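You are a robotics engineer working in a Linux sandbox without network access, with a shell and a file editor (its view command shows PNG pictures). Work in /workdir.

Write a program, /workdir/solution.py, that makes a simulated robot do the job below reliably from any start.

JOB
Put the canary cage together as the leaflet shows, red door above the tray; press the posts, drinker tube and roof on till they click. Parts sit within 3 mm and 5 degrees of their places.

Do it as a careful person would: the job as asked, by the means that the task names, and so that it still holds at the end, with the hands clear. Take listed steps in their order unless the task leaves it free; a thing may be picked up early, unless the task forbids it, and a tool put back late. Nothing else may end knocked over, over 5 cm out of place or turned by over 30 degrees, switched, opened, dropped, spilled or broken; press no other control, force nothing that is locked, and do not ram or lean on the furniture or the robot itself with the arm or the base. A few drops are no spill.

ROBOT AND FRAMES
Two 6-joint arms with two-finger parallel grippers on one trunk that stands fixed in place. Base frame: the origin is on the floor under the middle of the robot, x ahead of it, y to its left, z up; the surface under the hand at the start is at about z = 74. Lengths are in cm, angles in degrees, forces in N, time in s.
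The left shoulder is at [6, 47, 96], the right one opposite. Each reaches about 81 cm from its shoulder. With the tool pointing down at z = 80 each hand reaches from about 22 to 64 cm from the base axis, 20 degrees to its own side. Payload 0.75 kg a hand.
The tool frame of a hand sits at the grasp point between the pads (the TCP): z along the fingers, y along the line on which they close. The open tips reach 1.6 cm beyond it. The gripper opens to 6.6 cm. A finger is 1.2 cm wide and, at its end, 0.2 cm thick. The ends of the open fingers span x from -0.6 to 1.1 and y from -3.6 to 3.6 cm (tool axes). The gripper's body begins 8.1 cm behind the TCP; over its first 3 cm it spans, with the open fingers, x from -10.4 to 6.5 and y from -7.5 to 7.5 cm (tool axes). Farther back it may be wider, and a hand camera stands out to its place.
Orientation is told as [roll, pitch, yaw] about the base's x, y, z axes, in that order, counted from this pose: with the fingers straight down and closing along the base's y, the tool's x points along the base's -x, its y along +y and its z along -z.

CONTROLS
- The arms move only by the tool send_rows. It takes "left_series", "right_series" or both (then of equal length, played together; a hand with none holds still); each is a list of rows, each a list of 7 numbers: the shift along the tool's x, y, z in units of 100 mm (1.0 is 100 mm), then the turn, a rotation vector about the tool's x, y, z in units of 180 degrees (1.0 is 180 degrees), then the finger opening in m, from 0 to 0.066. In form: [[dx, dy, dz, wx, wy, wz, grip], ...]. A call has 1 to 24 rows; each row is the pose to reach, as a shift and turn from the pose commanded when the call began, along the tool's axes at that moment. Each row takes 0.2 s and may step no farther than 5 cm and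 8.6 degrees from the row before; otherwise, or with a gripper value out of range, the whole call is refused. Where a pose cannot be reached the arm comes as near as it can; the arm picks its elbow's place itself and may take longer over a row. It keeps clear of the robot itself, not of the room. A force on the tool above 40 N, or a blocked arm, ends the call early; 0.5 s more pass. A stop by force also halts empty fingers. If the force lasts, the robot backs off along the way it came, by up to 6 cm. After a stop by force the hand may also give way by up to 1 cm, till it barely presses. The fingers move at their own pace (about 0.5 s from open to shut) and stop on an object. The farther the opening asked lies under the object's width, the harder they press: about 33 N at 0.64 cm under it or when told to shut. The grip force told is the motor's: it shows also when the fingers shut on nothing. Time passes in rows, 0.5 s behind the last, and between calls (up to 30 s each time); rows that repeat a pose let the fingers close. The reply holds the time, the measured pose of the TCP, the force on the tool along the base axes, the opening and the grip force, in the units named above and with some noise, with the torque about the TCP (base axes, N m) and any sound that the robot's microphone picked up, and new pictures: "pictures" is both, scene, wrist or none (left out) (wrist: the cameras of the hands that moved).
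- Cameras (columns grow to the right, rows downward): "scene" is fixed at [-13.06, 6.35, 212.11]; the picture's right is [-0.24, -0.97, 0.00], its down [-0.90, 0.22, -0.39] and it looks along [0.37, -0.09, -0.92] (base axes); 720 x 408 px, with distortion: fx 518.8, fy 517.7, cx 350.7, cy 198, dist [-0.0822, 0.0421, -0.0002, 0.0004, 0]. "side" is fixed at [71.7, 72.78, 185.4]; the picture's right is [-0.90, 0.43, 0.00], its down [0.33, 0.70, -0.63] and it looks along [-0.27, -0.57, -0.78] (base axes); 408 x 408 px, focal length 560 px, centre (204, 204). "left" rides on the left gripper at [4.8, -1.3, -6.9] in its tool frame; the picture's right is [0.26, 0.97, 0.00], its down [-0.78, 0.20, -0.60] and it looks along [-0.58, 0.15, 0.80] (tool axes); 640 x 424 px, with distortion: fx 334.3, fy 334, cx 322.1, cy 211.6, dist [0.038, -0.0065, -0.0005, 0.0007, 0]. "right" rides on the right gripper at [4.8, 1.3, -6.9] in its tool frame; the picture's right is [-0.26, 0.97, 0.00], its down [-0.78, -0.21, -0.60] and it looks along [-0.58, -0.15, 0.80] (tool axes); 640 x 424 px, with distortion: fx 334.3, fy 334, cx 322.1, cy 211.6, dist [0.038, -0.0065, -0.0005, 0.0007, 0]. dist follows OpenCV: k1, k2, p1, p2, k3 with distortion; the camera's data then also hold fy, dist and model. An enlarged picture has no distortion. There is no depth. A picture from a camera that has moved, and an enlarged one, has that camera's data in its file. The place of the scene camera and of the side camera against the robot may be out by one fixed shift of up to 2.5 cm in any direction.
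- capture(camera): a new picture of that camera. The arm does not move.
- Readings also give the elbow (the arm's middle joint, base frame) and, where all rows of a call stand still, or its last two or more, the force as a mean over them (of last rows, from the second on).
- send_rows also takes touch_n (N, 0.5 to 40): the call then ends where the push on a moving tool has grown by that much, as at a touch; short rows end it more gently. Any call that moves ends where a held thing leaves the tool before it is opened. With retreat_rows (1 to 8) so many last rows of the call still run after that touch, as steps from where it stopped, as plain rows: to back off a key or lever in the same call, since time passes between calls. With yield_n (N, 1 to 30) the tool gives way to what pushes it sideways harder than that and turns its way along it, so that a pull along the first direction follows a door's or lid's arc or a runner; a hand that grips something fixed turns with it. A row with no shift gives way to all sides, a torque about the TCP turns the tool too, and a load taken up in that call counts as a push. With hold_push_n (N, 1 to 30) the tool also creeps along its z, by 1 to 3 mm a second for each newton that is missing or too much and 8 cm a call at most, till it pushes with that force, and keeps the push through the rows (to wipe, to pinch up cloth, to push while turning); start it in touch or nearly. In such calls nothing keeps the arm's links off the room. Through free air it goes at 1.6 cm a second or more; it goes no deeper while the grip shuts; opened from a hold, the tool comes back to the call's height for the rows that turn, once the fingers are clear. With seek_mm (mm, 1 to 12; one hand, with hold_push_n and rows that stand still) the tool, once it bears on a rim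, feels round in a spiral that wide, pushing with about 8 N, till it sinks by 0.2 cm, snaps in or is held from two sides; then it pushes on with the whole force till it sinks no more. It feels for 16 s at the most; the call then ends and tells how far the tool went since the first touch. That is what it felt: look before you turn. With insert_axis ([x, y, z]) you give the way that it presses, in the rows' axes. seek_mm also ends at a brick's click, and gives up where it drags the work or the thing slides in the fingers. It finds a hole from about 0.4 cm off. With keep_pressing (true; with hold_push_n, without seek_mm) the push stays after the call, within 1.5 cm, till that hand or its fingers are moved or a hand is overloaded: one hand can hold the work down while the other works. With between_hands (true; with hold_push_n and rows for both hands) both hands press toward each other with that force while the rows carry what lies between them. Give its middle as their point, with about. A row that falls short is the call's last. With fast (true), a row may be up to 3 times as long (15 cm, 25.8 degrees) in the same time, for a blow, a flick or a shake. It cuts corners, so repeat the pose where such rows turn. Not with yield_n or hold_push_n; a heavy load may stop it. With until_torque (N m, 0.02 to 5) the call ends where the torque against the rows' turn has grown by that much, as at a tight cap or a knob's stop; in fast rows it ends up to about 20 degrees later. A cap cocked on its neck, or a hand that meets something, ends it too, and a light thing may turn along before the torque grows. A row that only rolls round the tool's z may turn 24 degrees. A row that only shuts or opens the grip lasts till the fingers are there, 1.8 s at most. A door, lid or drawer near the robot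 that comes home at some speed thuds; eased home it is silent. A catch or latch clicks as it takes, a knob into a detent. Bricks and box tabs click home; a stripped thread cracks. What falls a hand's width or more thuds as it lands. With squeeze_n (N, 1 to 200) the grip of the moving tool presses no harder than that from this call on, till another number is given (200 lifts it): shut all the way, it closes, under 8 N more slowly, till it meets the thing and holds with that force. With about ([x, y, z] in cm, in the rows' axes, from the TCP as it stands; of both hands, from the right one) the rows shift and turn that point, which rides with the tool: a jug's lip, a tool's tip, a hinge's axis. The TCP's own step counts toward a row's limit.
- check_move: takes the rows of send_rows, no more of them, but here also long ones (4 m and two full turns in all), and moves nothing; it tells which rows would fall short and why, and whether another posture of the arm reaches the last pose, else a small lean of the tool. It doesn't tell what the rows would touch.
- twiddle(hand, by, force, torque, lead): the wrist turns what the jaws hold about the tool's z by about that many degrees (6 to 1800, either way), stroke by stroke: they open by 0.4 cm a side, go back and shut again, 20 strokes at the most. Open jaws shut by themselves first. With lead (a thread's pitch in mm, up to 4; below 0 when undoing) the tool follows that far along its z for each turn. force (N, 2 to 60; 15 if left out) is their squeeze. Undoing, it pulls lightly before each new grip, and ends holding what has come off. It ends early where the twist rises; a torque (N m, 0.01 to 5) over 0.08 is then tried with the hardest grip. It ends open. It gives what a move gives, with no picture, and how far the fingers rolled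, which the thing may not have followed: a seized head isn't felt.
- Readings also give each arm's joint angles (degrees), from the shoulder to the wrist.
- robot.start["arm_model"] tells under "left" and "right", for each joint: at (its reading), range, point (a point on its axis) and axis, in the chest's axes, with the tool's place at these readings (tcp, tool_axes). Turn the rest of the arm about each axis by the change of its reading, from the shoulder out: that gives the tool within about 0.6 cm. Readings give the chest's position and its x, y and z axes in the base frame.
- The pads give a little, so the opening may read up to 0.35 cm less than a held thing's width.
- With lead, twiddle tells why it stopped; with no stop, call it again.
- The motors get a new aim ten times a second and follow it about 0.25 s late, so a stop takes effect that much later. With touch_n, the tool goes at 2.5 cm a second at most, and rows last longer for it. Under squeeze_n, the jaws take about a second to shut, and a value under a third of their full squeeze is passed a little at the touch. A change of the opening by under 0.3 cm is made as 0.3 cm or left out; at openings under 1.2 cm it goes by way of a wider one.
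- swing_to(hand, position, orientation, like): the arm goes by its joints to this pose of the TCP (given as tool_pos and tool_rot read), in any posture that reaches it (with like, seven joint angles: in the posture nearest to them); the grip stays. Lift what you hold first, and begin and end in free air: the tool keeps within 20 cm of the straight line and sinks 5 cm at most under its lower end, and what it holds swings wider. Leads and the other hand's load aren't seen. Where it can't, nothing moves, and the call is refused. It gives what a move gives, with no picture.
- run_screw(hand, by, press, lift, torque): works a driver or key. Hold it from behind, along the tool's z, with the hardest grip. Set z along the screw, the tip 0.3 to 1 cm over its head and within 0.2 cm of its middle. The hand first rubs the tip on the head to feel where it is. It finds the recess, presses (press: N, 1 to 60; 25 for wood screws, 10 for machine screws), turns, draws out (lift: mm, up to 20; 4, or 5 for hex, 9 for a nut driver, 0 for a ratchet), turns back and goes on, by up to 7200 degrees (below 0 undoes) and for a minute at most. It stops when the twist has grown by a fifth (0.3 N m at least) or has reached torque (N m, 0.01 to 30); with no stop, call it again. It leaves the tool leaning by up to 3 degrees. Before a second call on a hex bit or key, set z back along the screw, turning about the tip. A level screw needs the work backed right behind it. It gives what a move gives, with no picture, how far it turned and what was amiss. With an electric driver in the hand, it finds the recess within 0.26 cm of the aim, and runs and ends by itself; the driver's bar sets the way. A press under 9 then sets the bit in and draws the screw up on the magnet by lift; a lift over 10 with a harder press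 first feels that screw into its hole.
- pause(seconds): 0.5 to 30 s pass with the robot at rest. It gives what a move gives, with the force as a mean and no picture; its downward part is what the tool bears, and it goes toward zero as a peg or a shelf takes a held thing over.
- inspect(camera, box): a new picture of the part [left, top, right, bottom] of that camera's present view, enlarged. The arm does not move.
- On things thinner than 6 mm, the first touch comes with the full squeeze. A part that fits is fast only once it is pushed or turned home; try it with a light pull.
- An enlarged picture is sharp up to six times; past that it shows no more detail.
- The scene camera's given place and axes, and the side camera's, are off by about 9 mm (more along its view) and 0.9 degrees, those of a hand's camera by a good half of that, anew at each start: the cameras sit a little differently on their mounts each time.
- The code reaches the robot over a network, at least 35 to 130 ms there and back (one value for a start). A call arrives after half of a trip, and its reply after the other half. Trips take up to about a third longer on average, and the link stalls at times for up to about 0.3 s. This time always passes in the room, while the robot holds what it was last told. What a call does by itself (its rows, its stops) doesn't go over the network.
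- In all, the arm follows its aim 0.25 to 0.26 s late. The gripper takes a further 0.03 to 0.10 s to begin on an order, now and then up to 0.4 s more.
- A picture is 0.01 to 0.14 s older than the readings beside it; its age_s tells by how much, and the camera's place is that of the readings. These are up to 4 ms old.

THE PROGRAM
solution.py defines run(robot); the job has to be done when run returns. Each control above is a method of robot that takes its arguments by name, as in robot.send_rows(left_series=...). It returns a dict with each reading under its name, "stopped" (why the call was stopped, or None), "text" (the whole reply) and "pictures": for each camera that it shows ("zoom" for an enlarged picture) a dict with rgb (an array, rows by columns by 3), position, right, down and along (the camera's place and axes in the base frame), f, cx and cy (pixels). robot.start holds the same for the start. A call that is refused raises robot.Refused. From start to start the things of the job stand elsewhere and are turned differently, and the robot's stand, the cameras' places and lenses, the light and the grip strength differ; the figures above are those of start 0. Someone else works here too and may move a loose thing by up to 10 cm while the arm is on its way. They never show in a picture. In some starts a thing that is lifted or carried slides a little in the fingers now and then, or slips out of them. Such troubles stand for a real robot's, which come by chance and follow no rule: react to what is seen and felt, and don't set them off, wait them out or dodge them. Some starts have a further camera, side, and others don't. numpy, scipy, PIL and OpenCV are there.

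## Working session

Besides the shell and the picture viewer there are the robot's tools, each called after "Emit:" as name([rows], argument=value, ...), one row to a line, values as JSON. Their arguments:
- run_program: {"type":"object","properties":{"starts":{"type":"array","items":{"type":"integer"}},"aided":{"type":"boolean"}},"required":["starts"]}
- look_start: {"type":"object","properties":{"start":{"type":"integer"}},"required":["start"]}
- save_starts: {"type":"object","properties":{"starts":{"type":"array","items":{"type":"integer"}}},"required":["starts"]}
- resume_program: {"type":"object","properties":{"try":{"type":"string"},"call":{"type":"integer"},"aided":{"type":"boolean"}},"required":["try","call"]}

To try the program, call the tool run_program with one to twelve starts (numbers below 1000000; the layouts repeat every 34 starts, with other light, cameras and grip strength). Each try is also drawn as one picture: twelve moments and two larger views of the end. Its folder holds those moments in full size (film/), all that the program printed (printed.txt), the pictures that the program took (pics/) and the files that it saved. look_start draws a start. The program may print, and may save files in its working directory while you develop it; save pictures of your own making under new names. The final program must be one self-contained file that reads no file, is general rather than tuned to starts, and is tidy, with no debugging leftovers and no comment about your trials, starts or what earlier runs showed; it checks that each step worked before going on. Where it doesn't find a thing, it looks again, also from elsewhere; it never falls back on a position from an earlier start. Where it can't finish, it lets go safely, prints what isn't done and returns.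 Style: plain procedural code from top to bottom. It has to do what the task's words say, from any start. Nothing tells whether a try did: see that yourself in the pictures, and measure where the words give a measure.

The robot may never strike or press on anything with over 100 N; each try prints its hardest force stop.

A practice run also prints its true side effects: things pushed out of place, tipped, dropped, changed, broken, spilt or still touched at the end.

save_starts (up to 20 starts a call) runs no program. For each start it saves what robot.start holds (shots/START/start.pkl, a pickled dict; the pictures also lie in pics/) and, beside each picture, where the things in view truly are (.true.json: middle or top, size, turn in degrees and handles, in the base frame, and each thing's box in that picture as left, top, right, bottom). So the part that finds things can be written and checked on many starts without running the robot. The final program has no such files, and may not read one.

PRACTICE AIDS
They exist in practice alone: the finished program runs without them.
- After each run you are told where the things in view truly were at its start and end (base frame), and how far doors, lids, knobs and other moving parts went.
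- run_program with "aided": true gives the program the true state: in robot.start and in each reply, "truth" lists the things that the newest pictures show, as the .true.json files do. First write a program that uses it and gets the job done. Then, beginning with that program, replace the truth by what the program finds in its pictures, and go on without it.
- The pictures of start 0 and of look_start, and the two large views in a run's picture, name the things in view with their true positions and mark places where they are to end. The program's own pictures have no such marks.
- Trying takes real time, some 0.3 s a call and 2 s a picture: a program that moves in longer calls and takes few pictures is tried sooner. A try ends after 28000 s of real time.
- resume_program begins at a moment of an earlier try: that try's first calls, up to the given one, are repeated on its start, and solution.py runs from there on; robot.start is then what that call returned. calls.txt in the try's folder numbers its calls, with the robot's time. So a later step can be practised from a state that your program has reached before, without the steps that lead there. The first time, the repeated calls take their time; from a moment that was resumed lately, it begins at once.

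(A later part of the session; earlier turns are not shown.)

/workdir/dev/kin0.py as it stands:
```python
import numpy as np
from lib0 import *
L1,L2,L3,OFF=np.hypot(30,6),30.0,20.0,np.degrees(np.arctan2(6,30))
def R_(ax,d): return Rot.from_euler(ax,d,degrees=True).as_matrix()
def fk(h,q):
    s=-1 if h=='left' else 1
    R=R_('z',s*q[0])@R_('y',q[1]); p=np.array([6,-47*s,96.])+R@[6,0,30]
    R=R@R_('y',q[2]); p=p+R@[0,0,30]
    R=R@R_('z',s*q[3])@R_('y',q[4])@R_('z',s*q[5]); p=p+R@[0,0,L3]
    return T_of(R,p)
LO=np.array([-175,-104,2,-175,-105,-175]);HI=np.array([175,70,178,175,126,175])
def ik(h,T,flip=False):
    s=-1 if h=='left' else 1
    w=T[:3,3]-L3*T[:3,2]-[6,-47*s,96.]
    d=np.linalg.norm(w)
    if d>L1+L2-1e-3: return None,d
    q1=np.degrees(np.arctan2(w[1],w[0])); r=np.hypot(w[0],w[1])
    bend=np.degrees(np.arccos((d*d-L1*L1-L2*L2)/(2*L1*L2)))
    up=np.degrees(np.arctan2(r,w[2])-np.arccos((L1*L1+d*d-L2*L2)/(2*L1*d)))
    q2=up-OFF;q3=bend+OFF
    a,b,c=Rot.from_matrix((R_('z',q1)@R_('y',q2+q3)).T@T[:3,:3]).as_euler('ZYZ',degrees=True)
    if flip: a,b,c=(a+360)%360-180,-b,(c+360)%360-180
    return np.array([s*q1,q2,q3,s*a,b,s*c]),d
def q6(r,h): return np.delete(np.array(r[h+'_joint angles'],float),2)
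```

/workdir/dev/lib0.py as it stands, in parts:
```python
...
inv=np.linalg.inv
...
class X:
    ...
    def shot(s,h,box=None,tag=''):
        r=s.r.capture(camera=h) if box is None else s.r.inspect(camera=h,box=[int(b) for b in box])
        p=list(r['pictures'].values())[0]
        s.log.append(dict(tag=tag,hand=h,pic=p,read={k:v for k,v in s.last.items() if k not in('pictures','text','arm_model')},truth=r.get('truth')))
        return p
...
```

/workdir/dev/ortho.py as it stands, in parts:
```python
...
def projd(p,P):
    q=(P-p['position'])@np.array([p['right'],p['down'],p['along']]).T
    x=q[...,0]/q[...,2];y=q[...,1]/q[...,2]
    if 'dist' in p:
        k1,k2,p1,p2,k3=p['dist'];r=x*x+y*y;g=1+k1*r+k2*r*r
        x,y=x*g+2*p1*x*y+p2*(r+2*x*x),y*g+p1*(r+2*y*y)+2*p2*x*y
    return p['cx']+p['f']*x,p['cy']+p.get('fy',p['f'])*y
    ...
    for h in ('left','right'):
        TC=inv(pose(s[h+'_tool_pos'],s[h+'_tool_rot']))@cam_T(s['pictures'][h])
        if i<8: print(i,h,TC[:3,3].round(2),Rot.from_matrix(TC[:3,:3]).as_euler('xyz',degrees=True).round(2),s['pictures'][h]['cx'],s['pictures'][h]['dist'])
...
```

View /workdir/dev/o.png

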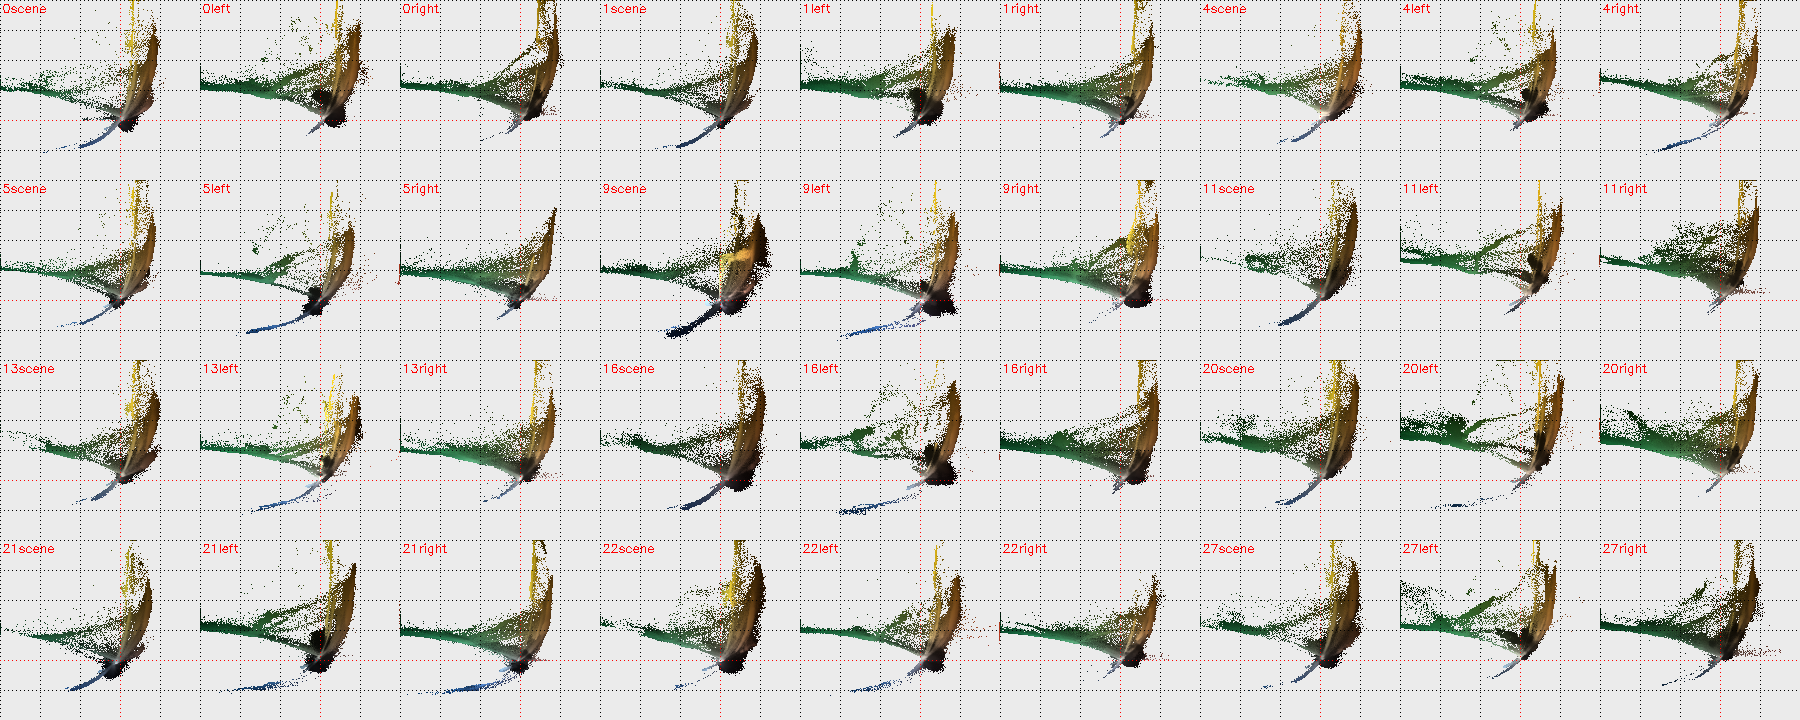

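```bash
mkdir -p /workdir/dev/src; cd /workdir/dev/src; cat > a_geom.py <<'E'
import itertools

import cv2
import numpy as np
from numpy.linalg import inv, norm
from scipy.spatial import ConvexHull
from scipy.spatial.transform import Rotation


# ---------------------------------------------------------------- poses (cm, degrees)

def frame(rot=None, pos=(0, 0, 0)):
    pose = np.eye(4)
    if rot is not None:
        pose[:3, :3] = rot
    pose[:3, 3] = pos
    return pose


def shift(x=0.0, y=0.0, z=0.0):
    return frame(None, (x, y, z))


def turn(axis, degrees):
    c, s = np.cos(np.radians(degrees)), np.sin(np.radians(degrees))
    i, j = {"x": (1, 2), "y": (2, 0), "z": (0, 1)}[axis]
    pose = np.eye(4)
    pose[i, i], pose[i, j], pose[j, i], pose[j, j] = c, -s, s, c
    return pose


def twist(vector):
    """Pose from a shift (cm) and a rotation vector (radians)."""
    return frame(Rotation.from_rotvec(vector[3:]).as_matrix(), vector[:3])


def untwist(pose):
    return np.r_[pose[:3, 3], Rotation.from_matrix(pose[:3, :3]).as_rotvec()]


def apply(pose, points):
    return np.asarray(points, float) @ pose[:3, :3].T + pose[:3, 3]


def skew(v):
    return np.array([[0, -v[2], v[1]], [v[2], 0, -v[0]], [-v[1], v[0], 0.0]])


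def adjoint(pose):
    """Maps a small motion in the axes of pose to the same motion in its parent's axes."""
    rot = pose[:3, :3]
    return np.block([[rot, skew(pose[:3, 3]) @ rot], [np.zeros((3, 3)), rot]])


def gap(a, b):
    """Distance (cm) and angle (degrees) between two poses."""
    d = untwist(inv(a) @ b)
    return norm(d[:3]), np.degrees(norm(d[3:]))


def blend(a, b, part):
    return a @ twist(untwist(inv(a) @ b) * part)


def spread(cm, degrees):
    """Covariance of a pose, in its own axes."""
    return np.diag(np.r_[np.ones(3) * cm, np.radians(np.ones(3) * degrees)] ** 2)


def yaw_of(pose):
    return np.degrees(np.arctan2(pose[1, 0], pose[0, 0]))


def wrap(degrees, period=360):
    return (degrees + period / 2) % period - period / 2


# ---------------------------------------------------------------- shapes made of convex solids

GREEN, WHITE, YELLOW, BLUE, PALE, WOOD, BLACK, RED = range(8)


def solid(points, colour):
    points = np.array(points, float)
    planes = []
    for plane in ConvexHull(points).equations:
        if not any(np.abs(plane - other).max() < 1e-6 for other in planes):
            planes.append(plane)
    return {"points": points, "planes": np.array(planes), "colour": colour}


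def box(xs, ys, zs, colour):
    return solid(list(itertools.product(xs, ys, zs)), colour)


def rod(rings, colour, pose=np.eye(4), sides=16, aspect=1.0):
    """Round solid about the z axis of pose, through rings of (z, radius)."""
    angles = np.arange(sides) * 2 * np.pi / sides
    points = [(r * np.cos(a), aspect * r * np.sin(a), z) for z, r in rings for a in angles]
    return solid(apply(pose, points), colour)


def inside(shape, points):
    depth = points @ shape["planes"][:, :3].T + shape["planes"][:, 3]
    return np.maximum.reduceat(depth, shape["first"], axis=1) < 0


def make_shape(solids, step=0.25):
    """Joins solids, and lays points along those of their edges that can show in a picture."""
    shape = {"solids": solids,
             "planes": np.vstack([s["planes"] for s in solids]),
             "first": np.cumsum([0] + [len(s["planes"]) for s in solids[:-1]]),
             "colours": np.array([s["colour"] for s in solids]),
             "corners": np.vstack([s["points"] for s in solids])}
    rows = []
    for s in solids:
        on = np.abs(s["points"] @ s["planes"][:, :3].T + s["planes"][:, 3]) < 1e-6
        shared = on.T.astype(int) @ on.astype(int)
        for a, b in zip(*np.nonzero(np.triu(shared, 1) >= 2)):
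            na, nb = s["planes"][a, :3], s["planes"][b, :3]
            along = np.cross(na, nb) / norm(np.cross(na, nb))
            ends = s["points"][on[:, a] & on[:, b]]
            p, q = ends[np.argmin(ends @ along)], ends[np.argmax(ends @ along)]
            count = int(np.ceil(norm(q - p) / step))
            for k in range(count):
                rows.append(np.r_[p + (q - p) * (k + 0.5) / count, along, na, nb, s["colour"]])
    rows = np.array(rows)
    point, along, na, nb = rows[:, 0:3], rows[:, 3:6], rows[:, 6:9], rows[:, 9:12]
    probes = (np.cross(along, na) - 0.1 * na, np.cross(nb, along) - 0.1 * nb, na + nb)
    filled = []
    for probe in probes:
        hits = inside(shape, point + 0.01 * probe)
        filled.append((hits & (shape["colours"] == rows[:, 12:13])).any(1))
    buried = np.sum(filled, axis=0)
    keep = buried % 2 == 0
    shape.update(point=point[keep], along=along[keep], na=na[keep], nb=nb[keep], step=step,
                 colour=rows[keep, 12].astype(int), hollow=buried[keep] == 2)
    return shape


def cast(shape, origin, rays):
    """Where (as a multiple of each ray) the rays first meet the shape, and the colour there."""
    height = (shape["planes"][:, :3] @ origin + shape["planes"][:, 3]).astype("f4")
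    slope = shape["planes"][:, :3].astype("f4") @ rays.T.astype("f4")
    slope[slope == 0] = 1e-12
    reach = -height[:, None] / slope
    enter = np.maximum.reduceat(np.where(slope < 0, reach, np.float32(0)), shape["first"])
    leave = np.minimum.reduceat(np.where(slope > 0, reach, np.float32(1e6)), shape["first"])
    enter[enter >= leave] = np.inf
    nearest = enter.argmin(0)
    reach = enter[nearest, np.arange(len(rays))]
    return reach, np.where(np.isfinite(reach), shape["colours"][nearest], -1)

E
cat > c_vision.py <<'E'

# ---------------------------------------------------------------- pictures

def ramp(value, low, high):
    return np.clip((value - low) / (high - low), 0, 1)


def prepare(shot):
    """A picture with its camera's pose as told, and a map for each colour of the parts."""
    axes = np.array([shot["right"], shot["down"], shot["along"]]).T
    rgb = cv2.GaussianBlur(shot["rgb"].astype("f4"), (0, 0), 0.7)
    logs = np.log(rgb + 6)
    red, blue, light = logs[..., 0] - logs[..., 1], logs[..., 2] - logs[..., 1], rgb.max(2)
    tints = np.zeros((8,) + light.shape, "f4")
    tints[GREEN] = ramp(red, -0.12, -0.4) * ramp(blue, 0.1, -0.05)
    tints[WHITE] = ramp(blue, -0.45, -0.25) * ramp(np.abs(red), 0.3, 0.18) * ramp(light, 45, 80)
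    tints[YELLOW] = ramp(blue + 2.2 * red, -0.15, -0.45) * ramp(red, -0.15, 0) * ramp(red, 0.36, 0.26)
    tints[BLUE] = ramp(blue - red, 0.25, 0.6) * ramp(blue, 0, 0.15)
    tints[PALE] = ramp(blue - red, 0.0, 0.2) * ramp(blue, -0.12, 0) * ramp(light, 45, 80)
    tints[WOOD] = ramp(red, 0.1, 0.2) * ramp(blue, -0.25, -0.4) * ramp(light, 45, 80)
    tints[BLACK] = ramp(light, 75, 45) * ramp(rgb.max(2) - rgb.min(2), 28, 16)
    tints[RED] = ramp(red, 0.6, 0.85)
    return {"pose": frame(Rotation.from_matrix(axes).as_matrix(), shot["position"]), "rgb": rgb, "tints": tints,
            "f": np.array([shot["f"], shot.get("fy", shot["f"])]), "c": np.array([shot["cx"], shot["cy"]]) - 0.5,
            "dist": np.array(shot.get("dist", np.zeros(5)), float), "size": np.array(light.shape[::-1])}


def project(pic, points):
    """Pixels of points that are given in the camera's axes."""
    depth = np.maximum(points[..., 2], 1e-3)
    x, y = np.clip(points[..., 0] / depth, -1.6, 1.6), np.clip(points[..., 1] / depth, -1.6, 1.6)
    k1, k2, p1, p2, _ = pic["dist"]
    r = x * x + y * y
    grow = 1 + k1 * r + k2 * r * r
    bent = x * grow + 2 * p1 * x * y + p2 * (r + 2 * x * x), y * grow + p1 * (r + 2 * y * y) + 2 * p2 * x * y
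    return np.stack(bent, -1) * pic["f"] + pic["c"]


def rays_of(pic, pixels):
    matrix = np.array([[pic["f"][0], 0, pic["c"][0]], [0, pic["f"][1], pic["c"][1]], [0, 0, 1]])
    flat = cv2.undistortPoints(np.array(pixels, float).reshape(-1, 1, 2), matrix, pic["dist"]).reshape(-1, 2)
    return np.c_[flat, np.ones(len(flat))]


def sample(image, pixels):
    pixels = pixels.astype("f4")
    return cv2.remap(image, pixels[..., 0], pixels[..., 1], cv2.INTER_LINEAR, borderMode=cv2.BORDER_REPLICATE)


def first_hit(bodies, rays):
    """Nearest meeting of a camera's rays with bodies, each a shape and its pose in the camera's axes."""
    reach, colour = np.full(len(rays), np.inf), np.full(len(rays), -1)
    for shape, pose in bodies:
        local = rays @ pose[:3, :3]
        origin = -pose[:3, 3] @ pose[:3, :3]
        with np.errstate(divide="ignore", invalid="ignore"):
            ends = (np.array([shape["corners"].min(0), shape["corners"].max(0)])[:, None] - origin) / local
        near = np.nonzero(np.maximum(ends.min(0).max(1), 0) <= ends.max(0).min(1))[0]
        if len(near):
            r, c = cast(shape, origin, local[near])
            closer = r < reach[near]
            reach[near[closer]], colour[near[closer]] = r[closer], c[closer]
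    return reach, colour


def edge_marks(pic, shape, pose, others=(), most=450):
    """The shape's edge points that the camera sees, with the colour expected on either side of each."""
    point = apply(pose, shape["point"])
    facing_a = np.sum(shape["na"] @ pose[:3, :3].T * point, 1) < 0
    facing_b = np.sum(shape["nb"] @ pose[:3, :3].T * point, 1) < 0
    sharp = np.sum(shape["na"] * shape["nb"], 1) < 0.8
    pixel = project(pic, point)
    shown = (facing_a != facing_b) | (sharp & (facing_a | shape["hollow"]))
    shown &= (point[:, 2] > 1) & (pixel > 4).all(1) & (pixel < pic["size"] - 5).all(1)
    index = np.nonzero(shown)[0]
    run = project(pic, point[index] + 0.01 * shape["along"][index] @ pose[:3, :3].T) - pixel[index]
    length = norm(run, axis=1) * 100 * shape["step"] + 1e-9
    spacing = max(2.5, length.sum() / (2 * most))
    take = np.diff(np.floor(np.r_[0, np.cumsum(length)] / spacing)) > 0
    index, run = index[take], run[take]
    normal = np.c_[-run[:, 1], run[:, 0]] / (norm(run, axis=1)[:, None] + 1e-12)
    point, count = point[index], len(index)
    aside = np.c_[normal * 2 / pic["f"], np.zeros(count)] * point[:, 2:]
    rays = np.vstack([point, point - aside, point + aside])
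    reach, colour = first_hit([(shape, pose), *others], rays)
    reach, colour = reach.reshape(3, count), colour.reshape(3, count)
    own = shape["colour"][index]
    slack = 1 - 0.03 / point[:, 2]
    clear = (reach[0] > slack) & (reach[1:] > 1 - 0.6 / point[:, 2]).all(0) & (colour[1:] == own).any(0)
    clear &= ~((colour[1:] == BLACK).any(0) & (own != BLACK))
    return {"index": index[clear], "point": shape["point"][index[clear]], "normal": normal[clear],
            "own": own[clear], "same": (colour[1:] == own).T[clear]}


def slopes(pic, pose, marks):
    """Pixels of the marks, and how far each moves across its edge for a small motion of the shape."""
    point = apply(pose, marks["point"])
    x, y, z = point.T
    nx, ny = (marks["normal"] * pic["f"]).T
    push = np.c_[nx / z, ny / z, -(nx * x + ny * y) / z ** 2] @ pose[:3, :3]
    return project(pic, point), np.c_[push, np.cross(marks["point"], push)]


def tint_at(pic, own, pixels):
    value = np.zeros(pixels.shape[:2], "f4")
    for colour in np.unique(own):
        value[own == colour] = sample(pic["tints"][colour], pixels[own == colour])
    return value


def edge_finds(pic, marks, pixel, span):
    """Along each mark's normal: where edges lie (pixels from the mark) and how well each suits it."""
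    steps = np.arange(-span - 3, span + 4.0)
    line = pixel[:, None] + steps[:, None] * marks["normal"][:, None]
    tangent = (marks["normal"][:, ::-1] * [1, -1])[:, None]
    rgb = sum(sample(pic["rgb"], line + k * tangent) for k in (-1.5, 0, 1.5)) / 3
    tint = tint_at(pic, marks["own"], line)
    change = norm(rgb[:, 2:] - rgb[:, :-2], axis=2)
    before, here, after = change[:, 1:-3], change[:, 2:-2], change[:, 3:-1]
    contrast = here / (norm(rgb[:, 3:-3], axis=2) + 40)
    suit = contrast ** 2 / (contrast ** 2 + 0.045 ** 2) * ((here >= before) & (here > after))
    for side, seen in enumerate(((tint[:, :-6] + tint[:, 1:-5]) / 2, (tint[:, 6:] + tint[:, 5:-1]) / 2)):
        suit *= np.where(marks["same"][:, side:side + 1], 0.02 + 0.98 * seen, 1 - 0.8 * seen)
    nudge = 0.5 * (before - after) / np.minimum(before - 2 * here + after, -1e-6)
    return steps[3:-3] + np.clip(nudge, -0.5, 0.5), suit


def refine(views, shape, pose, prior, cov, spans=(7, 4, 3)):
    """Fits a shape's pose to the edges in some views, each (picture, camera pose, other bodies).

    Gives the pose, the information that the pictures hold on it, and the share of edges found."""
    weight = inv(cov)
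    info, share, total = np.zeros((6, 6)), 0.0, 0
    for span in spans:
        parts = []
        for pic, camera, others in views:
            back = inv(camera)
            marks = edge_marks(pic, shape, back @ pose, [(s, back @ p) for s, p in others])
            if len(marks["own"]):
                pixel, slope = slopes(pic, back @ pose, marks)
                parts.append((slope, *edge_finds(pic, marks, pixel, span)))
        if not parts:
            return pose, np.zeros((6, 6)), 0.0, 0
        slope, where, suit = (np.concatenate(p) for p in zip(*parts))
        total = len(slope)
        trust = min(1.0, 60 / total) / 0.5 ** 2
        off, move = untwist(inv(prior) @ pose), np.zeros(6)
        for width in np.geomspace(span / 2, max(0.7, span / 5), 8):
            miss = where - (slope @ move)[:, None]
            vote = suit * np.exp(-0.5 * (miss / width) ** 2)
            vote /= vote.sum(1, keepdims=True) + 0.15
            info = trust * (slope.T * vote.sum(1)) @ slope
            move += np.linalg.solve(info + weight, trust * slope.T @ (vote * miss).sum(1) - weight @ (off + move))
        pose = pose @ twist(move)
        share = (suit * np.exp(-0.5 * (miss / 1.2) ** 2)).max(1).mean()
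    return pose, info, share, total


def slide_search(pic, shape, pose, others, reach, count=3):
    """Poses, in the camera's axes, to which a slide across the picture brings the outline onto its colour."""
    marks = edge_marks(pic, shape, pose, others, most=200)
    rim = marks["same"][:, 0] != marks["same"][:, 1]
    if rim.sum() < 8:
        return [pose]
    point = apply(pose, marks["point"][rim])
    inward = marks["normal"][rim] * np.where(marks["same"][rim, :1], -1, 1)
    stride = max(1.5, reach / 22)
    steps = np.arange(-reach, reach + 0.1, stride)
    grid = np.stack(np.meshgrid(steps, steps), -1).reshape(-1, 2)
    pixel, own = project(pic, point)[:, None] + grid, marks["own"][rim]
    depth = (1.5 + stride / 2) * inward[:, None]
    score = (tint_at(pic, own, pixel + depth) - tint_at(pic, own, pixel - depth)).mean(0)
    score = cv2.GaussianBlur(score.reshape(len(steps), -1), (0, 0), 0.7)
    peaks = np.nonzero((score == cv2.dilate(score, np.ones((5, 5)))).ravel())[0]
    middle = point.mean(0)
    poses = []
    for k in peaks[np.argsort(-score.ravel()[peaks])][:count]:
        ray = rays_of(pic, project(pic, middle) + grid[k])[0]
        axis = np.cross(middle / norm(middle), ray / norm(ray))
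        poses.append(twist(np.r_[0, 0, 0, axis]) @ pose)
    return poses

E
cd /workdir; cat > dev/dv.py <<'E'
"""dev helpers on top of the source parts"""
import sys,glob,pickle,json,time,os
sys.path.insert(0,'/workdir/dev')
for _f in sorted(glob.glob('/workdir/dev/src/[a-z]_*.py')):
    exec(compile(open(_f).read(),_f,'exec'),globals())
np.set_printoptions(precision=3,suppress=True,linewidth=170)
def overlay(pic,bodies,others=(),sc=1.0,crop=None,gain=1):
    im=np.clip(pic['rgb'][:,:,::-1]*gain,0,255).astype('u1').copy()
    if sc!=1: im=cv2.resize(im,None,fx=sc,fy=sc,interpolation=cv2.INTER_CUBIC)
    for k,(shape,pose) in enumerate(bodies):
        m=edge_marks(pic,shape,pose,list(others)+[b for j,b in enumerate(bodies) if j!=k],most=3000)
        px=(project(pic,apply(pose,m['point']))+.5)*sc
        for (u,v),s in zip(px,m['same']):
            cv2.circle(im,(int(u),int(v)),0 if sc<1.5 else 1,(255,0,255) if s.all() else (0,255,255) if shape['colours'][0] not in(YELLOW,WHITE) else (255,0,0),-1)
    if crop is not None: im=im[int(crop[1]*sc):int(crop[3]*sc),int(crop[0]*sc):int(crop[2]*sc)]
    return im
def sheet(ims,cols,name='/workdir/dev/o.png',labels=None):
    H=max(i.shape[0] for i in ims);W=max(i.shape[1] for i in ims)
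    ims=[cv2.copyMakeBorder(i,0,H-i.shape[0],0,W-i.shape[1],0) for i in ims]
    for k,i in enumerate(ims): cv2.putText(i,str(labels[k] if labels else k),(3,14),0,0.5,(0,0,255),1)
    while len(ims)%cols: ims.append(np.zeros_like(ims[0]))
    cv2.imwrite(name,np.vstack([np.hstack(ims[r:r+cols]) for r in range(0,len(ims),cols)]))
def truth_pose(t,z=None):
    return shift(t['centre'][0],t['centre'][1],t['foot_top_z'][0] if z is None else z)@turn('z',t['yaw'])
def fit_dims(build,dims,free,obs,iters=4,spans=(4,3,3,2),tie=None):
    """obs: list of [pic,pose_in_cam,others]; fits free dims jointly with a pose for each picture"""
    dims=dict(dims)
    for it in range(iters):
        span=spans[min(it,len(spans)-1)]
        sh=build(dims)
        A=np.eye(len(free))*1/0.3**2;b=np.zeros(len(free));shares=[]
        alts=[build({**dims,k:dims[k]+0.002}) for k in free]
        from scipy.spatial import cKDTree
        D=[]
        for a in alts:
            key=lambda s:np.c_[s['point'],s['na']*3,s['nb']*3]
            key2=lambda s:np.c_[s['point'],s['nb']*3,s['na']*3]
            tr=cKDTree(np.vstack([key(a),key2(a)]));dd,ii=tr.query(key(sh));ii%=len(a['point'])
            d=(a['point'][ii]-sh['point']);d-=sh['along']*np.sum(d*sh['along'],1)[:,None];d[norm(d,axis=1)>0.02]=0
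            D.append(d/0.002)
        for o in obs:
            pic,pose,others=o[:3]
            pose,info,share,n=refine([(pic,np.eye(4),others)],sh,pose,pose,spread(2,10),spans=(span,))
            o[1]=pose;shares.append(share)
            m=edge_marks(pic,sh,pose,others,most=1500)
            px,J=slopes(pic,pose,m);where,suit=edge_finds(pic,m,px,span)
            vote=suit*np.exp(-.5*(where/(span/2))**2);vote/=vote.sum(1,keepdims=True)+.15
            w=vote.sum(1);r=(vote*where).sum(1)/(w+1e-9)
            G=np.stack([np.sum(J[:,:3]*d[m['index']],1) for d in D],1)
            H=inv((J.T*w)@J+np.eye(6)*1e-3);G=G-J@H@((J.T*w)@G);r=r-J@H@((J.T*w)@r)
            A+=(G.T*w)@G;b+=(G.T*w)@r
        st=np.linalg.solve(A,b)
        for k,s in zip(free,st): dims[k]+=s
    print({k:(round(float(dims[k]),3),round(float(s),3)) for k,s in zip(free,np.sqrt(np.diag(inv(A)))*3)},'shares',np.round(shares,2))
    return dims
E
cat > dev/t.py <<'E'
import sys; sys.path.insert(0,'dev')
from dv import *
def base(d):
    S=[]
    X,Y,Z,ix,iy,hx,hy,h=[d[k] for k in'X Y Z ix iy hx hy h'.split()]
    S.append(box((-X,X),(-Y,Y),(0,d['fl']),GREEN))
    for s in(-1,1):
        S.append(box((s*d['sx'],s*X),(-Y,Y),(d['fl'],d['lz']),GREEN))
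        S.append(box((s*ix,s*(hx-h)),(-Y,Y),(d['lz'],Z),GREEN))
        S.append(box((s*(hx+h),s*X),(-Y,Y),(d['lz'],Z),GREEN))
        S.append(box((s*(hx-h),s*(hx+h)),(h-hy,hy-h),(d['lz'],Z),GREEN))
        for t in(-1,1): S.append(box((s*(hx-h),s*(hx+h)),(t*(hy+h),t*Y),(d['lz'],Z),GREEN))
        S.append(box((s*d['sx'],s*ix),(s*0-Y,-iy),(d['lz'],Z),GREEN)) if d['sx']<ix else 0
    S.append(box((-ix,ix),(iy,Y),(d['fl'],Z),GREEN))
    S.append(box((-ix,ix),(-Y,-iy),(d['sz'],Z),GREEN))
    return make_shape(S)
d=dict(X=11.4,Y=7.4,Z=4.6,ix=9.0,iy=5.2,hx=10,hy=6,h=.5,fl=.3,sx=8.5,lz=2.8,sz=2.4)
L=pickle.load(open('runs/005_start1/log.pkl','rb'))
T=truth_pose(L['start']['truth'][0]);sh=base(d);print(len(sh['point']))
ims=[]
for k in(1,3):
    pic=prepare(L['log'][k]['pic']);P=inv(pic['pose'])@T
    t0=time.time()
    c=slide_search(pic,sh,P,[],70);t1=time.time()
    r=refine([(pic,np.eye(4),[])],sh,c[0],c[0],spread(2,5),spans=(14,7,4,3));print(r[2:],untwist(inv(P)@r[0]),t1-t0,time.time()-t1)
    ims.append(overlay(pic,[(sh,r[0])],sc=1.5,gain=1.4))
sheet(ims,2)
E
python3 dev/t.py
```

```text
1788
(np.float64(0.7126046452178579), 784) [ 1.502  0.557  0.767  0.006 -0.041 -0.   ] 0.08904910087585449 0.07618331909179688
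(np.float64(0.7424034328380706), 721) [ 0.801  1.032  1.315  0.023 -0.031 -0.003] 0.02748727798461914 0.11001372337341309
```

View /workdir/dev/o.png

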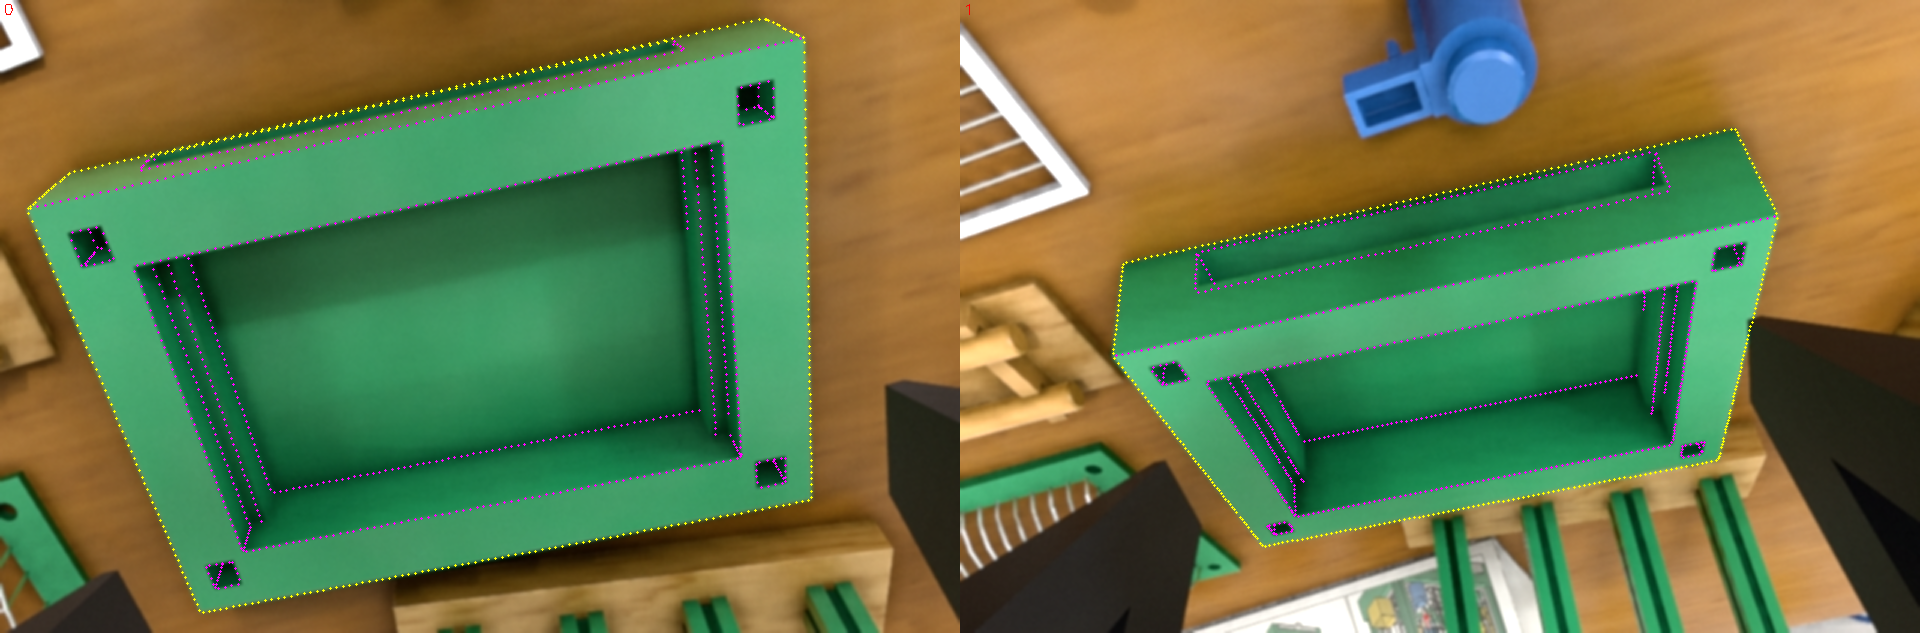

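```bash
cd /workdir; cat > dev/t.py <<'E'
import sys; sys.path.insert(0,'dev')
from dv import *
def base(d):
    S=[]
    X,Y,Z,ix,iy,hx,hy,h=[d[k] for k in'X Y Z ix iy hx hy h'.split()]
    S.append(box((-X,X),(-Y,Y),(0,d['fl']),GREEN))
    for s in(-1,1):
        S.append(box((s*d['sx'],s*X),(-Y,Y),(d['fl'],d['lz']),GREEN))
        S.append(box((s*ix,s*(hx-h)),(-Y,Y),(d['lz'],Z),GREEN))
        S.append(box((s*(hx+h),s*X),(-Y,Y),(d['lz'],Z),GREEN))
        S.append(box((s*(hx-h),s*(hx+h)),(h-hy,hy-h),(d['lz'],Z),GREEN))
        for t in(-1,1): S.append(box((s*(hx-h),s*(hx+h)),(t*(hy+h),t*Y),(d['lz'],Z),GREEN))
    S.append(box((-ix,ix),(iy,Y),(d['fl'],Z),GREEN))
    S.append(box((-ix,ix),(-Y,-iy),(d['sz'],Z),GREEN))
    return make_shape(S)
d=dict(X=11.4,Y=7.4,Z=4.6,ix=9.0,iy=5.2,hx=10,hy=6,h=.5,fl=.3,sx=8.5,lz=2.8,sz=2.4)
sh=base(d)
L=pickle.load(open('runs/005_start1/log.pkl','rb'))
T=truth_pose(L['start']['truth'][0]);obs=[]
for k in(1,3):
    pic=prepare(L['log'][k]['pic']);P=inv(pic['pose'])@T
    c=slide_search(pic,sh,P,[],70)
    obs.append([pic,refine([(pic,np.eye(4),[])],sh,c[0],c[0],spread(2,5),spans=(14,7,4,3))[0],[]])
fit_dims(base,d,['Y','Z','ix','iy','hx','hy','h','fl','sx','lz','sz'],obs)
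out={}
for run in('006_start24','006_start7'):
    L=pickle.load(open(f'runs/{run}/log.pkl','rb'))
    T=truth_pose(L['start']['truth'][0]);obs=[];rec=[]
    for e in L['log']:
        pic=prepare(e['pic']);P=inv(pic['pose'])@T
        r=max((refine([(pic,np.eye(4),[])],sh,c,c,spread(2,5),spans=(10,7,4,3)) for c in slide_search(pic,sh,P,[],45,2)),key=lambda r:r[2])
        obs.append([pic,r[0],[]])
        E=inv(pic['pose'])@T@inv(r[0])
        rec.append(dict(hand=e['hand'],read=e['read'],cam=pic['pose'],rel=r[0],info=r[1],share=r[2],cmd=e['cmd'],T=T))
    print(np.round([r['share'] for r in rec],2))
    out[run]=rec
    fit_dims(base,d,['Y','Z','ix','iy','hx','hy','h','fl','sx','lz','sz'],obs[::4],iters=3)
pickle.dump(out,open('dev/armdata.pkl','wb'))
E
python3 dev/t.py
```

```text
{'Y': (7.396, 0.014), 'Z': (4.544, 0.034), 'ix': (8.988, 0.015), 'iy': (5.177, 0.015), 'hx': (9.999, 0.022), 'hy': (5.98, 0.022), 'h': (0.519, 0.015), 'fl': (0.332, 0.036), 'sx': (8.401, 0.019), 'lz': (2.651, 0.064), 'sz': (2.053, 0.04)} shares [0.76 0.83]
[0.82 0.42 0.59 0.61 0.77 0.68 0.78 0.78 0.65 0.74 0.79 0.68 0.71 0.77 0.66 0.62 0.67 0.75 0.58 0.71 0.75 0.63 0.66 0.79 0.71 0.78 0.82 0.77 0.72 0.76 0.7  0.74 0.71
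 0.69 0.8  0.83 0.84 0.84 0.32 0.85 0.76 0.83 0.81 0.74 0.73 0.64 0.79 0.74]
{'Y': (7.397, 0.014), 'Z': (4.541, 0.041), 'ix': (8.969, 0.014), 'iy': (5.165, 0.013), 'hx': (9.983, 0.02), 'hy': (5.991, 0.021), 'h': (0.515, 0.013), 'fl': (0.018, 0.042), 'sx': (8.455, 0.019), 'lz': (2.56, 0.049), 'sz': (2.048, 0.05)} shares [0.84 0.86 0.7  0.79 0.71 0.8  0.73 0.73 0.72 0.87 0.75 0.79]
[0.86 0.63 0.7  0.6  0.8  0.72 0.72 0.72 0.69 0.67 0.66 0.64 0.66 0.8  0.69 0.81 0.71 0.76 0.8  0.66 0.64 0.85 0.85 0.61 0.71 0.78 0.79 0.8  0.42 0.83 0.79 0.75 0.75
 0.61 0.46 0.82 0.43 0.47 0.86 0.82 0.75 0.72 0.77 0.57 0.75 0.76 0.76 0.85]
{'Y': (7.402, 0.019), 'Z': (4.529, 0.04), 'ix': (8.969, 0.016), 'iy': (5.171, 0.016), 'hx': (9.973, 0.023), 'hy': (5.989, 0.025), 'h': (0.513, 0.014), 'fl': (0.052, 0.037), 'sx': (8.423, 0.018), 'lz': (2.488, 0.05), 'sz': (2.065, 0.042)} shares [0.89 0.87 0.71 0.7  0.72 0.74 0.73 0.51 0.77 0.41 0.85 0.8 ]
```

```bash
cd /workdir; cat > dev/t2.py <<'E'
import sys; sys.path.insert(0,'dev')
from dv import *
import kin0 as K
from scipy.optimize import least_squares
D=pickle.load(open('dev/armdata.pkl','rb'))
def chain(h,q):
    s=-1 if h=='left' else 1
    T=shift(6,-47*s,96);J=[]
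    for ax,sg,a,off in zip('zyyzyz',(s,1,1,s,1,s),q,[(0,0,0),(6,0,30),(0,0,30),(0,0,0),(0,0,0),(0,0,20)]):
        J.append((T[:3,3].copy(),T[:3,'xyz'.index(ax)]*sg));T=T@turn(ax,sg*a)@shift(*off)
    return T,J
def grav(h,q):
    T,J=chain(h,q)
    m=[(0.8,(J[1][0]+J[2][0])/2,1),(0.75,(J[2][0]+J[4][0])/2,3),(0.9,apply(T,[-1,0,-11]),5)]
    return np.array([sum(np.cross(p-J[j][0],[0,0,-9.81*mm])@J[j][1]/100 for mm,p,last in m if j<=last) for j in range(6)])
for run,rec in D.items():
  for h in('right','left'):
    R=[r for r in rec if r['hand']==h and r['share']>.55]
    print(run,h)
    for r in R[:24 if run.endswith('24') and h=='right' else 0]:
        tool=K.pose(r['read'][h+'_tool_pos'],r['read'][h+'_tool_rot']);TC=inv(tool)@r['cam']
        true=r['T']@inv(r['rel'])@inv(TC)
        q=K.q6(r['read'],h);qt,_=K.ik(h,true);qr,_=K.ik(h,tool);qc,_=K.ik(h,r['cmd'])
        print((true[:3,3]-tool[:3,3]).round(2),np.degrees(untwist(inv(tool)@true)[3:]).round(1),'q',q.round(0),'dq',(qt-qr).round(1) if qt is not None else None,'lag',(qr-qc).round(1))
    def model(x,r,mode):
        tool=K.pose(r['read'][h+'_tool_pos'],r['read'][h+'_tool_rot']);TC=inv(tool)@r['cam']
        q=K.q6(r['read'],h);g=r.setdefault('g',grav(h,q))
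        dq=x[:6].copy()
        if mode>0: dq+=x[15:21]*g
        if mode>1: dq+=x[21:27]*np.tanh(g/0.05)
        cam=chain(h,q+dq)[0]@inv(chain(h,q)[0])@r['cam']@twist(x[6:12]*[1,1,1,.0175,.0175,.0175])
        e=untwist(inv(cam@r['rel'])@r['T']@shift(x[12]*.05,x[13]*.05)@turn('z',x[14]*.3))
        return e*[1,1,1,57.3,57.3,57.3]
    for mode in(0,1,2):
        s=least_squares(lambda x:np.r_[np.concatenate([model(x,r,mode) for r in R]),x*0.02,x[12:15]*.1],np.zeros(27),loss='soft_l1',f_scale=.2)
        e=np.array([model(s.x,r,mode) for r in R])
        print(' mode',mode,'rms',e.std(0).round(2),'off',s.x[:6].round(2),'mount',s.x[6:12].round(2),'flex',s.x[15:21].round(2),'play',s.x[21:].round(2))
E
python3 dev/t2.py
```

```text
006_start24 right
[-0.2   0.17  0.24] [-4.9 -0.5 -2.8] q [ 31.  17.  71.  26.  76. 120.] dq [ 1.8 -3.   3.9 -3.5 -5.6 -0.7] lag [-0.   0.5  0.6  0.5  0.1 -0.7]
[-0.26  1.2   0.  ] [ 0.6 -3.6 -1.7] q [48. 29. 64. 15. 87. 43.] dq [ 2.3 -0.  -0.4 -3.  -2.3  0.8] lag [-0.  -0.8  1.  -0.1 -0.1 -0. ]
[ 0.66  0.23 -0.09] [-3.6  1.2 -1.8] q [ 36.  34.  54.  18.  82. 156.] dq [ 0.9 -0.6  1.  -3.  -3.2 -0.6] lag [ 0.1  0.  -0.   0.3  0.5 -0.4]
[-0.85  2.15  0.38] [-3.7 -1.5 -2.3] q [ 89.  23.  76. -28.  82. 117.] dq [ 2.1  2.5 -3.8 -2.9 -0.4 -0.8] lag [ 0.1 -0.1 -0.1 -0.5  0.3  0.7]
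[0.13 0.73 0.12] [-2.5 -2.8 -2.5] q [45.  3. 90. 24. 73. 82.] dq [ 2.  -0.6  0.4 -3.1 -3.4  0.4] lag [-0.2  0.8 -0.1  0.  -0.3 -0.1]
[-0.52  1.77  0.54] [-2.5 -2.7 -2.9] q [ 68.  15.  80. -10.  70.  91.] dq [ 2.6  1.3 -2.1 -3.7 -1.1  0.7] lag [-0.2 -0.1  0.4 -0.3  0.2 -0.1]
[-0.22  1.01  0.47] [-2.4 -2.8 -3.2] q [ 57. -10. 108.   4.  64.  76.] dq [ 2.8 -0.4  0.2 -3.6 -2.9  1.2] lag [ 0.8 -0.   0.1 -0.3 -0.1  0.6]
[-0.98  0.87  0.2 ] [ 3.  -2.9 -1.9] q [ 71.   8.  82. -26.  89.  -1.] dq [ 3.  -1.   1.9 -3.  -2.3  1.3] lag [-0.2 -0.4  0.6  0.   0.1  0.5]
[-0.22  0.35  0.27] [-1.  -2.8 -3.7] q [ 42.  -2. 115.  36.  45.  48.] dq [ 2.1 -1.2  0.9 -3.3 -3.4  0.6] lag [ 0.1  0.4 -0.4 -0.3  0.4 -0.4]
[-0.96  0.82  0.21] [ 4.4  0.5 -1.6] q [ 83.  11.  88. -31.  96. -40.] dq [ 3.  -0.3  1.  -2.9 -1.4  1. ] lag [ 0.1  0.9 -0.4 -0.2  0.1  0.9]
[-0.42  0.28 -0.22] [ 3.3  0.7 -1. ] q [ 32.  34.  58.  19.  97. -44.] dq [ 1.6 -2.   3.1 -2.7 -3.3 -0.2] lag [ 0.  -0.6  0.3  0.2  0.4 -0.3]
[-1.    1.22  0.26] [ 0.1 -3.7 -3.5] q [ 68. -16. 120. -19.  61.  37.] dq [ 4.2 -0.3  0.8 -4.1 -1.9  2.6] lag [-0.4 -0.1  0.3 -0.4 -0.6 -0.1]
[-0.72  0.49  0.22] [ 4.2  0.6 -1.4] q [ 51.  32.  57.  -9.  96. -44.] dq [ 2.3 -2.3  3.8 -3.3 -3.5  0.9] lag [-0.2 -0.7  1.5  0.3 -0.7  0.1]
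[1.13 0.72 1.35] [-0.8 -0.9 -2. ] q [ 45.  -8. 114.  23.  51.  97.] dq [ 0.2  1.4 -4.2 -2.2  1.8  0.4] lag [-0.4  0.6 -0.5  0.2 -0.  -0.4]
[0.25 0.43 0.27] [-3.4  1.1 -3.5] q [ 48.  16.  92.  19.  48. 149.] dq [ 1.5 -0.6  0.6 -4.1 -3.2  0.6] lag [-0.5 -0.6  1.2  0.1 -0.1 -0.6]
[-0.02  0.05 -0.07] [-0.5 -3.  -3.2] q [ 28. -11. 124.  43.  54.  46.] dq [ 1.8 -1.3  0.8 -2.8 -3.2  0.2] lag [ 0.4  0.3 -0.2  0.2 -0.2  0. ]
[-0.86  1.84 -0.14] [ 0.8 -3.7 -1.2] q [ 78.  39.  48. -18. 100.  45.] dq [ 2.4  3.1 -4.8 -3.1  0.4 -0.1] lag [-0.1  0.6 -0.8 -0.3  0.6  0.1]
[-0.38  0.86  0.56] [ 2.6 -1.1 -2.3] q [ 54.   7.  85. -11.  81. -16.] dq [ 2.2 -0.3 -0.3 -2.5 -0.8  0.1] lag [ 0.6  0.5 -0.2 -0.1 -0.   0.7]
[ 0.36  0.69 -0.22] [-3.  -2.4 -2.1] q [42. 25. 77. 30. 75. 97.] dq [ 1.5 -0.2  0.  -3.  -3.1  0.2] lag [ 0.2  1.1 -0.9  0.   0.6 -0.4]
[-0.32  0.9   0.38] [-1.2 -3.2 -3.3] q [ 49.   4. 102.  10.  59.  55.] dq [ 2.5 -0.8  0.7 -3.2 -3.   0.8] lag [-0.5  0.7 -0.6  0.3  0.1  0.1]
[ 0.22 -1.29 -0.17] [ 0.4 -2.6 -2.4] q [39.  8. 80. 20. 89. -7.] dq [-1.7 -3.   4.4  0.1 -3.3 -4.5] lag [ 0.1 -0.4  0.4  0.1  0.4  0.2]
[-0.38 -0.11  0.15] [-4.2  3.3 -4. ] q [ 43.  10.  96.  19.  50. 158.] dq [ 2.  -2.9  4.5 -4.3 -6.7  0.4] lag [-0.4 -0.5  0.7  0.5 -0.1 -0.7]
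[-0.5   0.71 -0.15] [ 2.5 -2.8 -1.6] q [36. 36. 56. 28. 92. 10.] dq [ 2.  -2.1  2.9 -2.9 -4.  -0.2] lag [-0.4 -0.   0.1  0.2  0.3  0.4]
 mode 0 rms [0.08 0.09 0.13 0.8  0.61 0.21] off [ 1.55 -0.21  0.62 -3.02 -2.95  2.67] mount [ 0.07 -0.08 -0.49  0.32  2.48 -2.95] flex [0. 0. 0. 0. 0. 0.] play [0. 0. 0. 0. 0. 0.]
 mode 1 rms [0.08 0.11 0.11 0.83 0.56 0.21] off [ 1.53 -0.71  1.17 -2.98 -3.15  1.23] mount [ 0.23 -0.03 -0.59  0.3   1.57 -1.91] flex [-0.    0.06 -0.05 -0.39 -0.55 -3.42] play [0. 0. 0. 0. 0. 0.]
 mode 2 rms [0.09 0.11 0.11 0.83 0.55 0.21] off [ 1.54 -0.39  0.39 -2.99 -3.16  1.07] mount [ 0.25 -0.03 -0.59  0.29  1.46 -1.76] flex [-0.    0.07  0.06 -0.35  0.2  -2.69] play [-0.   -0.39  0.39 -0.01 -0.16 -0.04]
006_start24 left
 mode 0 rms [0.03 0.04 0.03 0.38 0.12 0.05] off [-1.21 -0.14 -0.08  2.31  1.05  0.42] mount [-0.48 -0.63 -0.   -0.38  1.21 -1.61] flex [0. 0. 0. 0. 0. 0.] play [0. 0. 0. 0. 0. 0.]
 mode 1 rms [0.04 0.04 0.04 0.36 0.11 0.04] off [-1.19 -0.17  0.39  2.26  0.92 -0.2 ] mount [-0.56 -0.6  -0.06 -0.37  1.64 -2.15] flex [-0.    0.01 -0.12 -0.35  0.14 -1.92] play [0. 0. 0. 0. 0. 0.]
 mode 2 rms [0.04 0.04 0.04 0.36 0.1  0.04] off [-1.18 -0.12  0.16  2.25  0.91 -0.22] mount [-0.56 -0.59 -0.07 -0.35  1.66 -2.17] flex [ 0.    0.02 -0.09 -0.51  0.34  0.33] play [ 0.   -0.12  0.16  0.05 -0.06 -0.15]
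006_start7 right
 mode 0 rms [0.04 0.13 0.17 1.19 0.32 0.13] off [-0.47 -0.16  0.25 -0.01  0.79 -0.5 ] mount [-0.3   0.45  0.76 -0.66 -0.01  0.3 ] flex [0. 0. 0. 0. 0. 0.] play [0. 0. 0. 0. 0. 0.]
 mode 1 rms [0.04 0.14 0.18 1.17 0.33 0.12] off [-0.45  0.39  0.23 -0.02  0.87 -0.69] mount [-0.3   0.47  0.73 -0.67 -0.12  0.49] flex [-0.   -0.05 -0.05 -0.13 -0.35  1.63] play [0. 0. 0. 0. 0. 0.]
 mode 2 rms [0.04 0.14 0.18 1.17 0.33 0.12] off [-0.45  0.21  0.15 -0.01  0.88 -0.64] mount [-0.3   0.47  0.73 -0.68 -0.09  0.45] flex [ 0.   -0.06 -0.07 -0.12 -0.62  0.07] play [-0.    0.21  0.15 -0.01  0.06  0.09]
006_start7 left
 mode 0 rms [0.09 0.09 0.11 0.18 0.17 0.12] off [-0.39  0.01 -0.33  3.35 -2.59 -1.47] mount [-0.16 -0.19 -1.29  0.19  1.09 -2.02] flex [0. 0. 0. 0. 0. 0.] play [0. 0. 0. 0. 0. 0.]
 mode 1 rms [0.1  0.09 0.11 0.19 0.17 0.1 ] off [-0.41 -0.7   0.73  3.36 -2.73 -1.49] mount [-0.15 -0.21 -1.27  0.2   1.11 -2.07] flex [ 0.    0.05 -0.16  0.15  0.39 -2.61] play [0. 0. 0. 0. 0. 0.]
 mode 2 rms [0.11 0.09 0.1  0.19 0.17 0.1 ] off [-0.41 -0.37  0.53  3.36 -2.77 -1.51] mount [-0.15 -0.2  -1.27  0.21  1.12 -2.09] flex [-0.    0.05 -0.23 -0.05  0.35  0.09] play [ 0.   -0.37  0.53  0.07  0.03 -0.21]
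```

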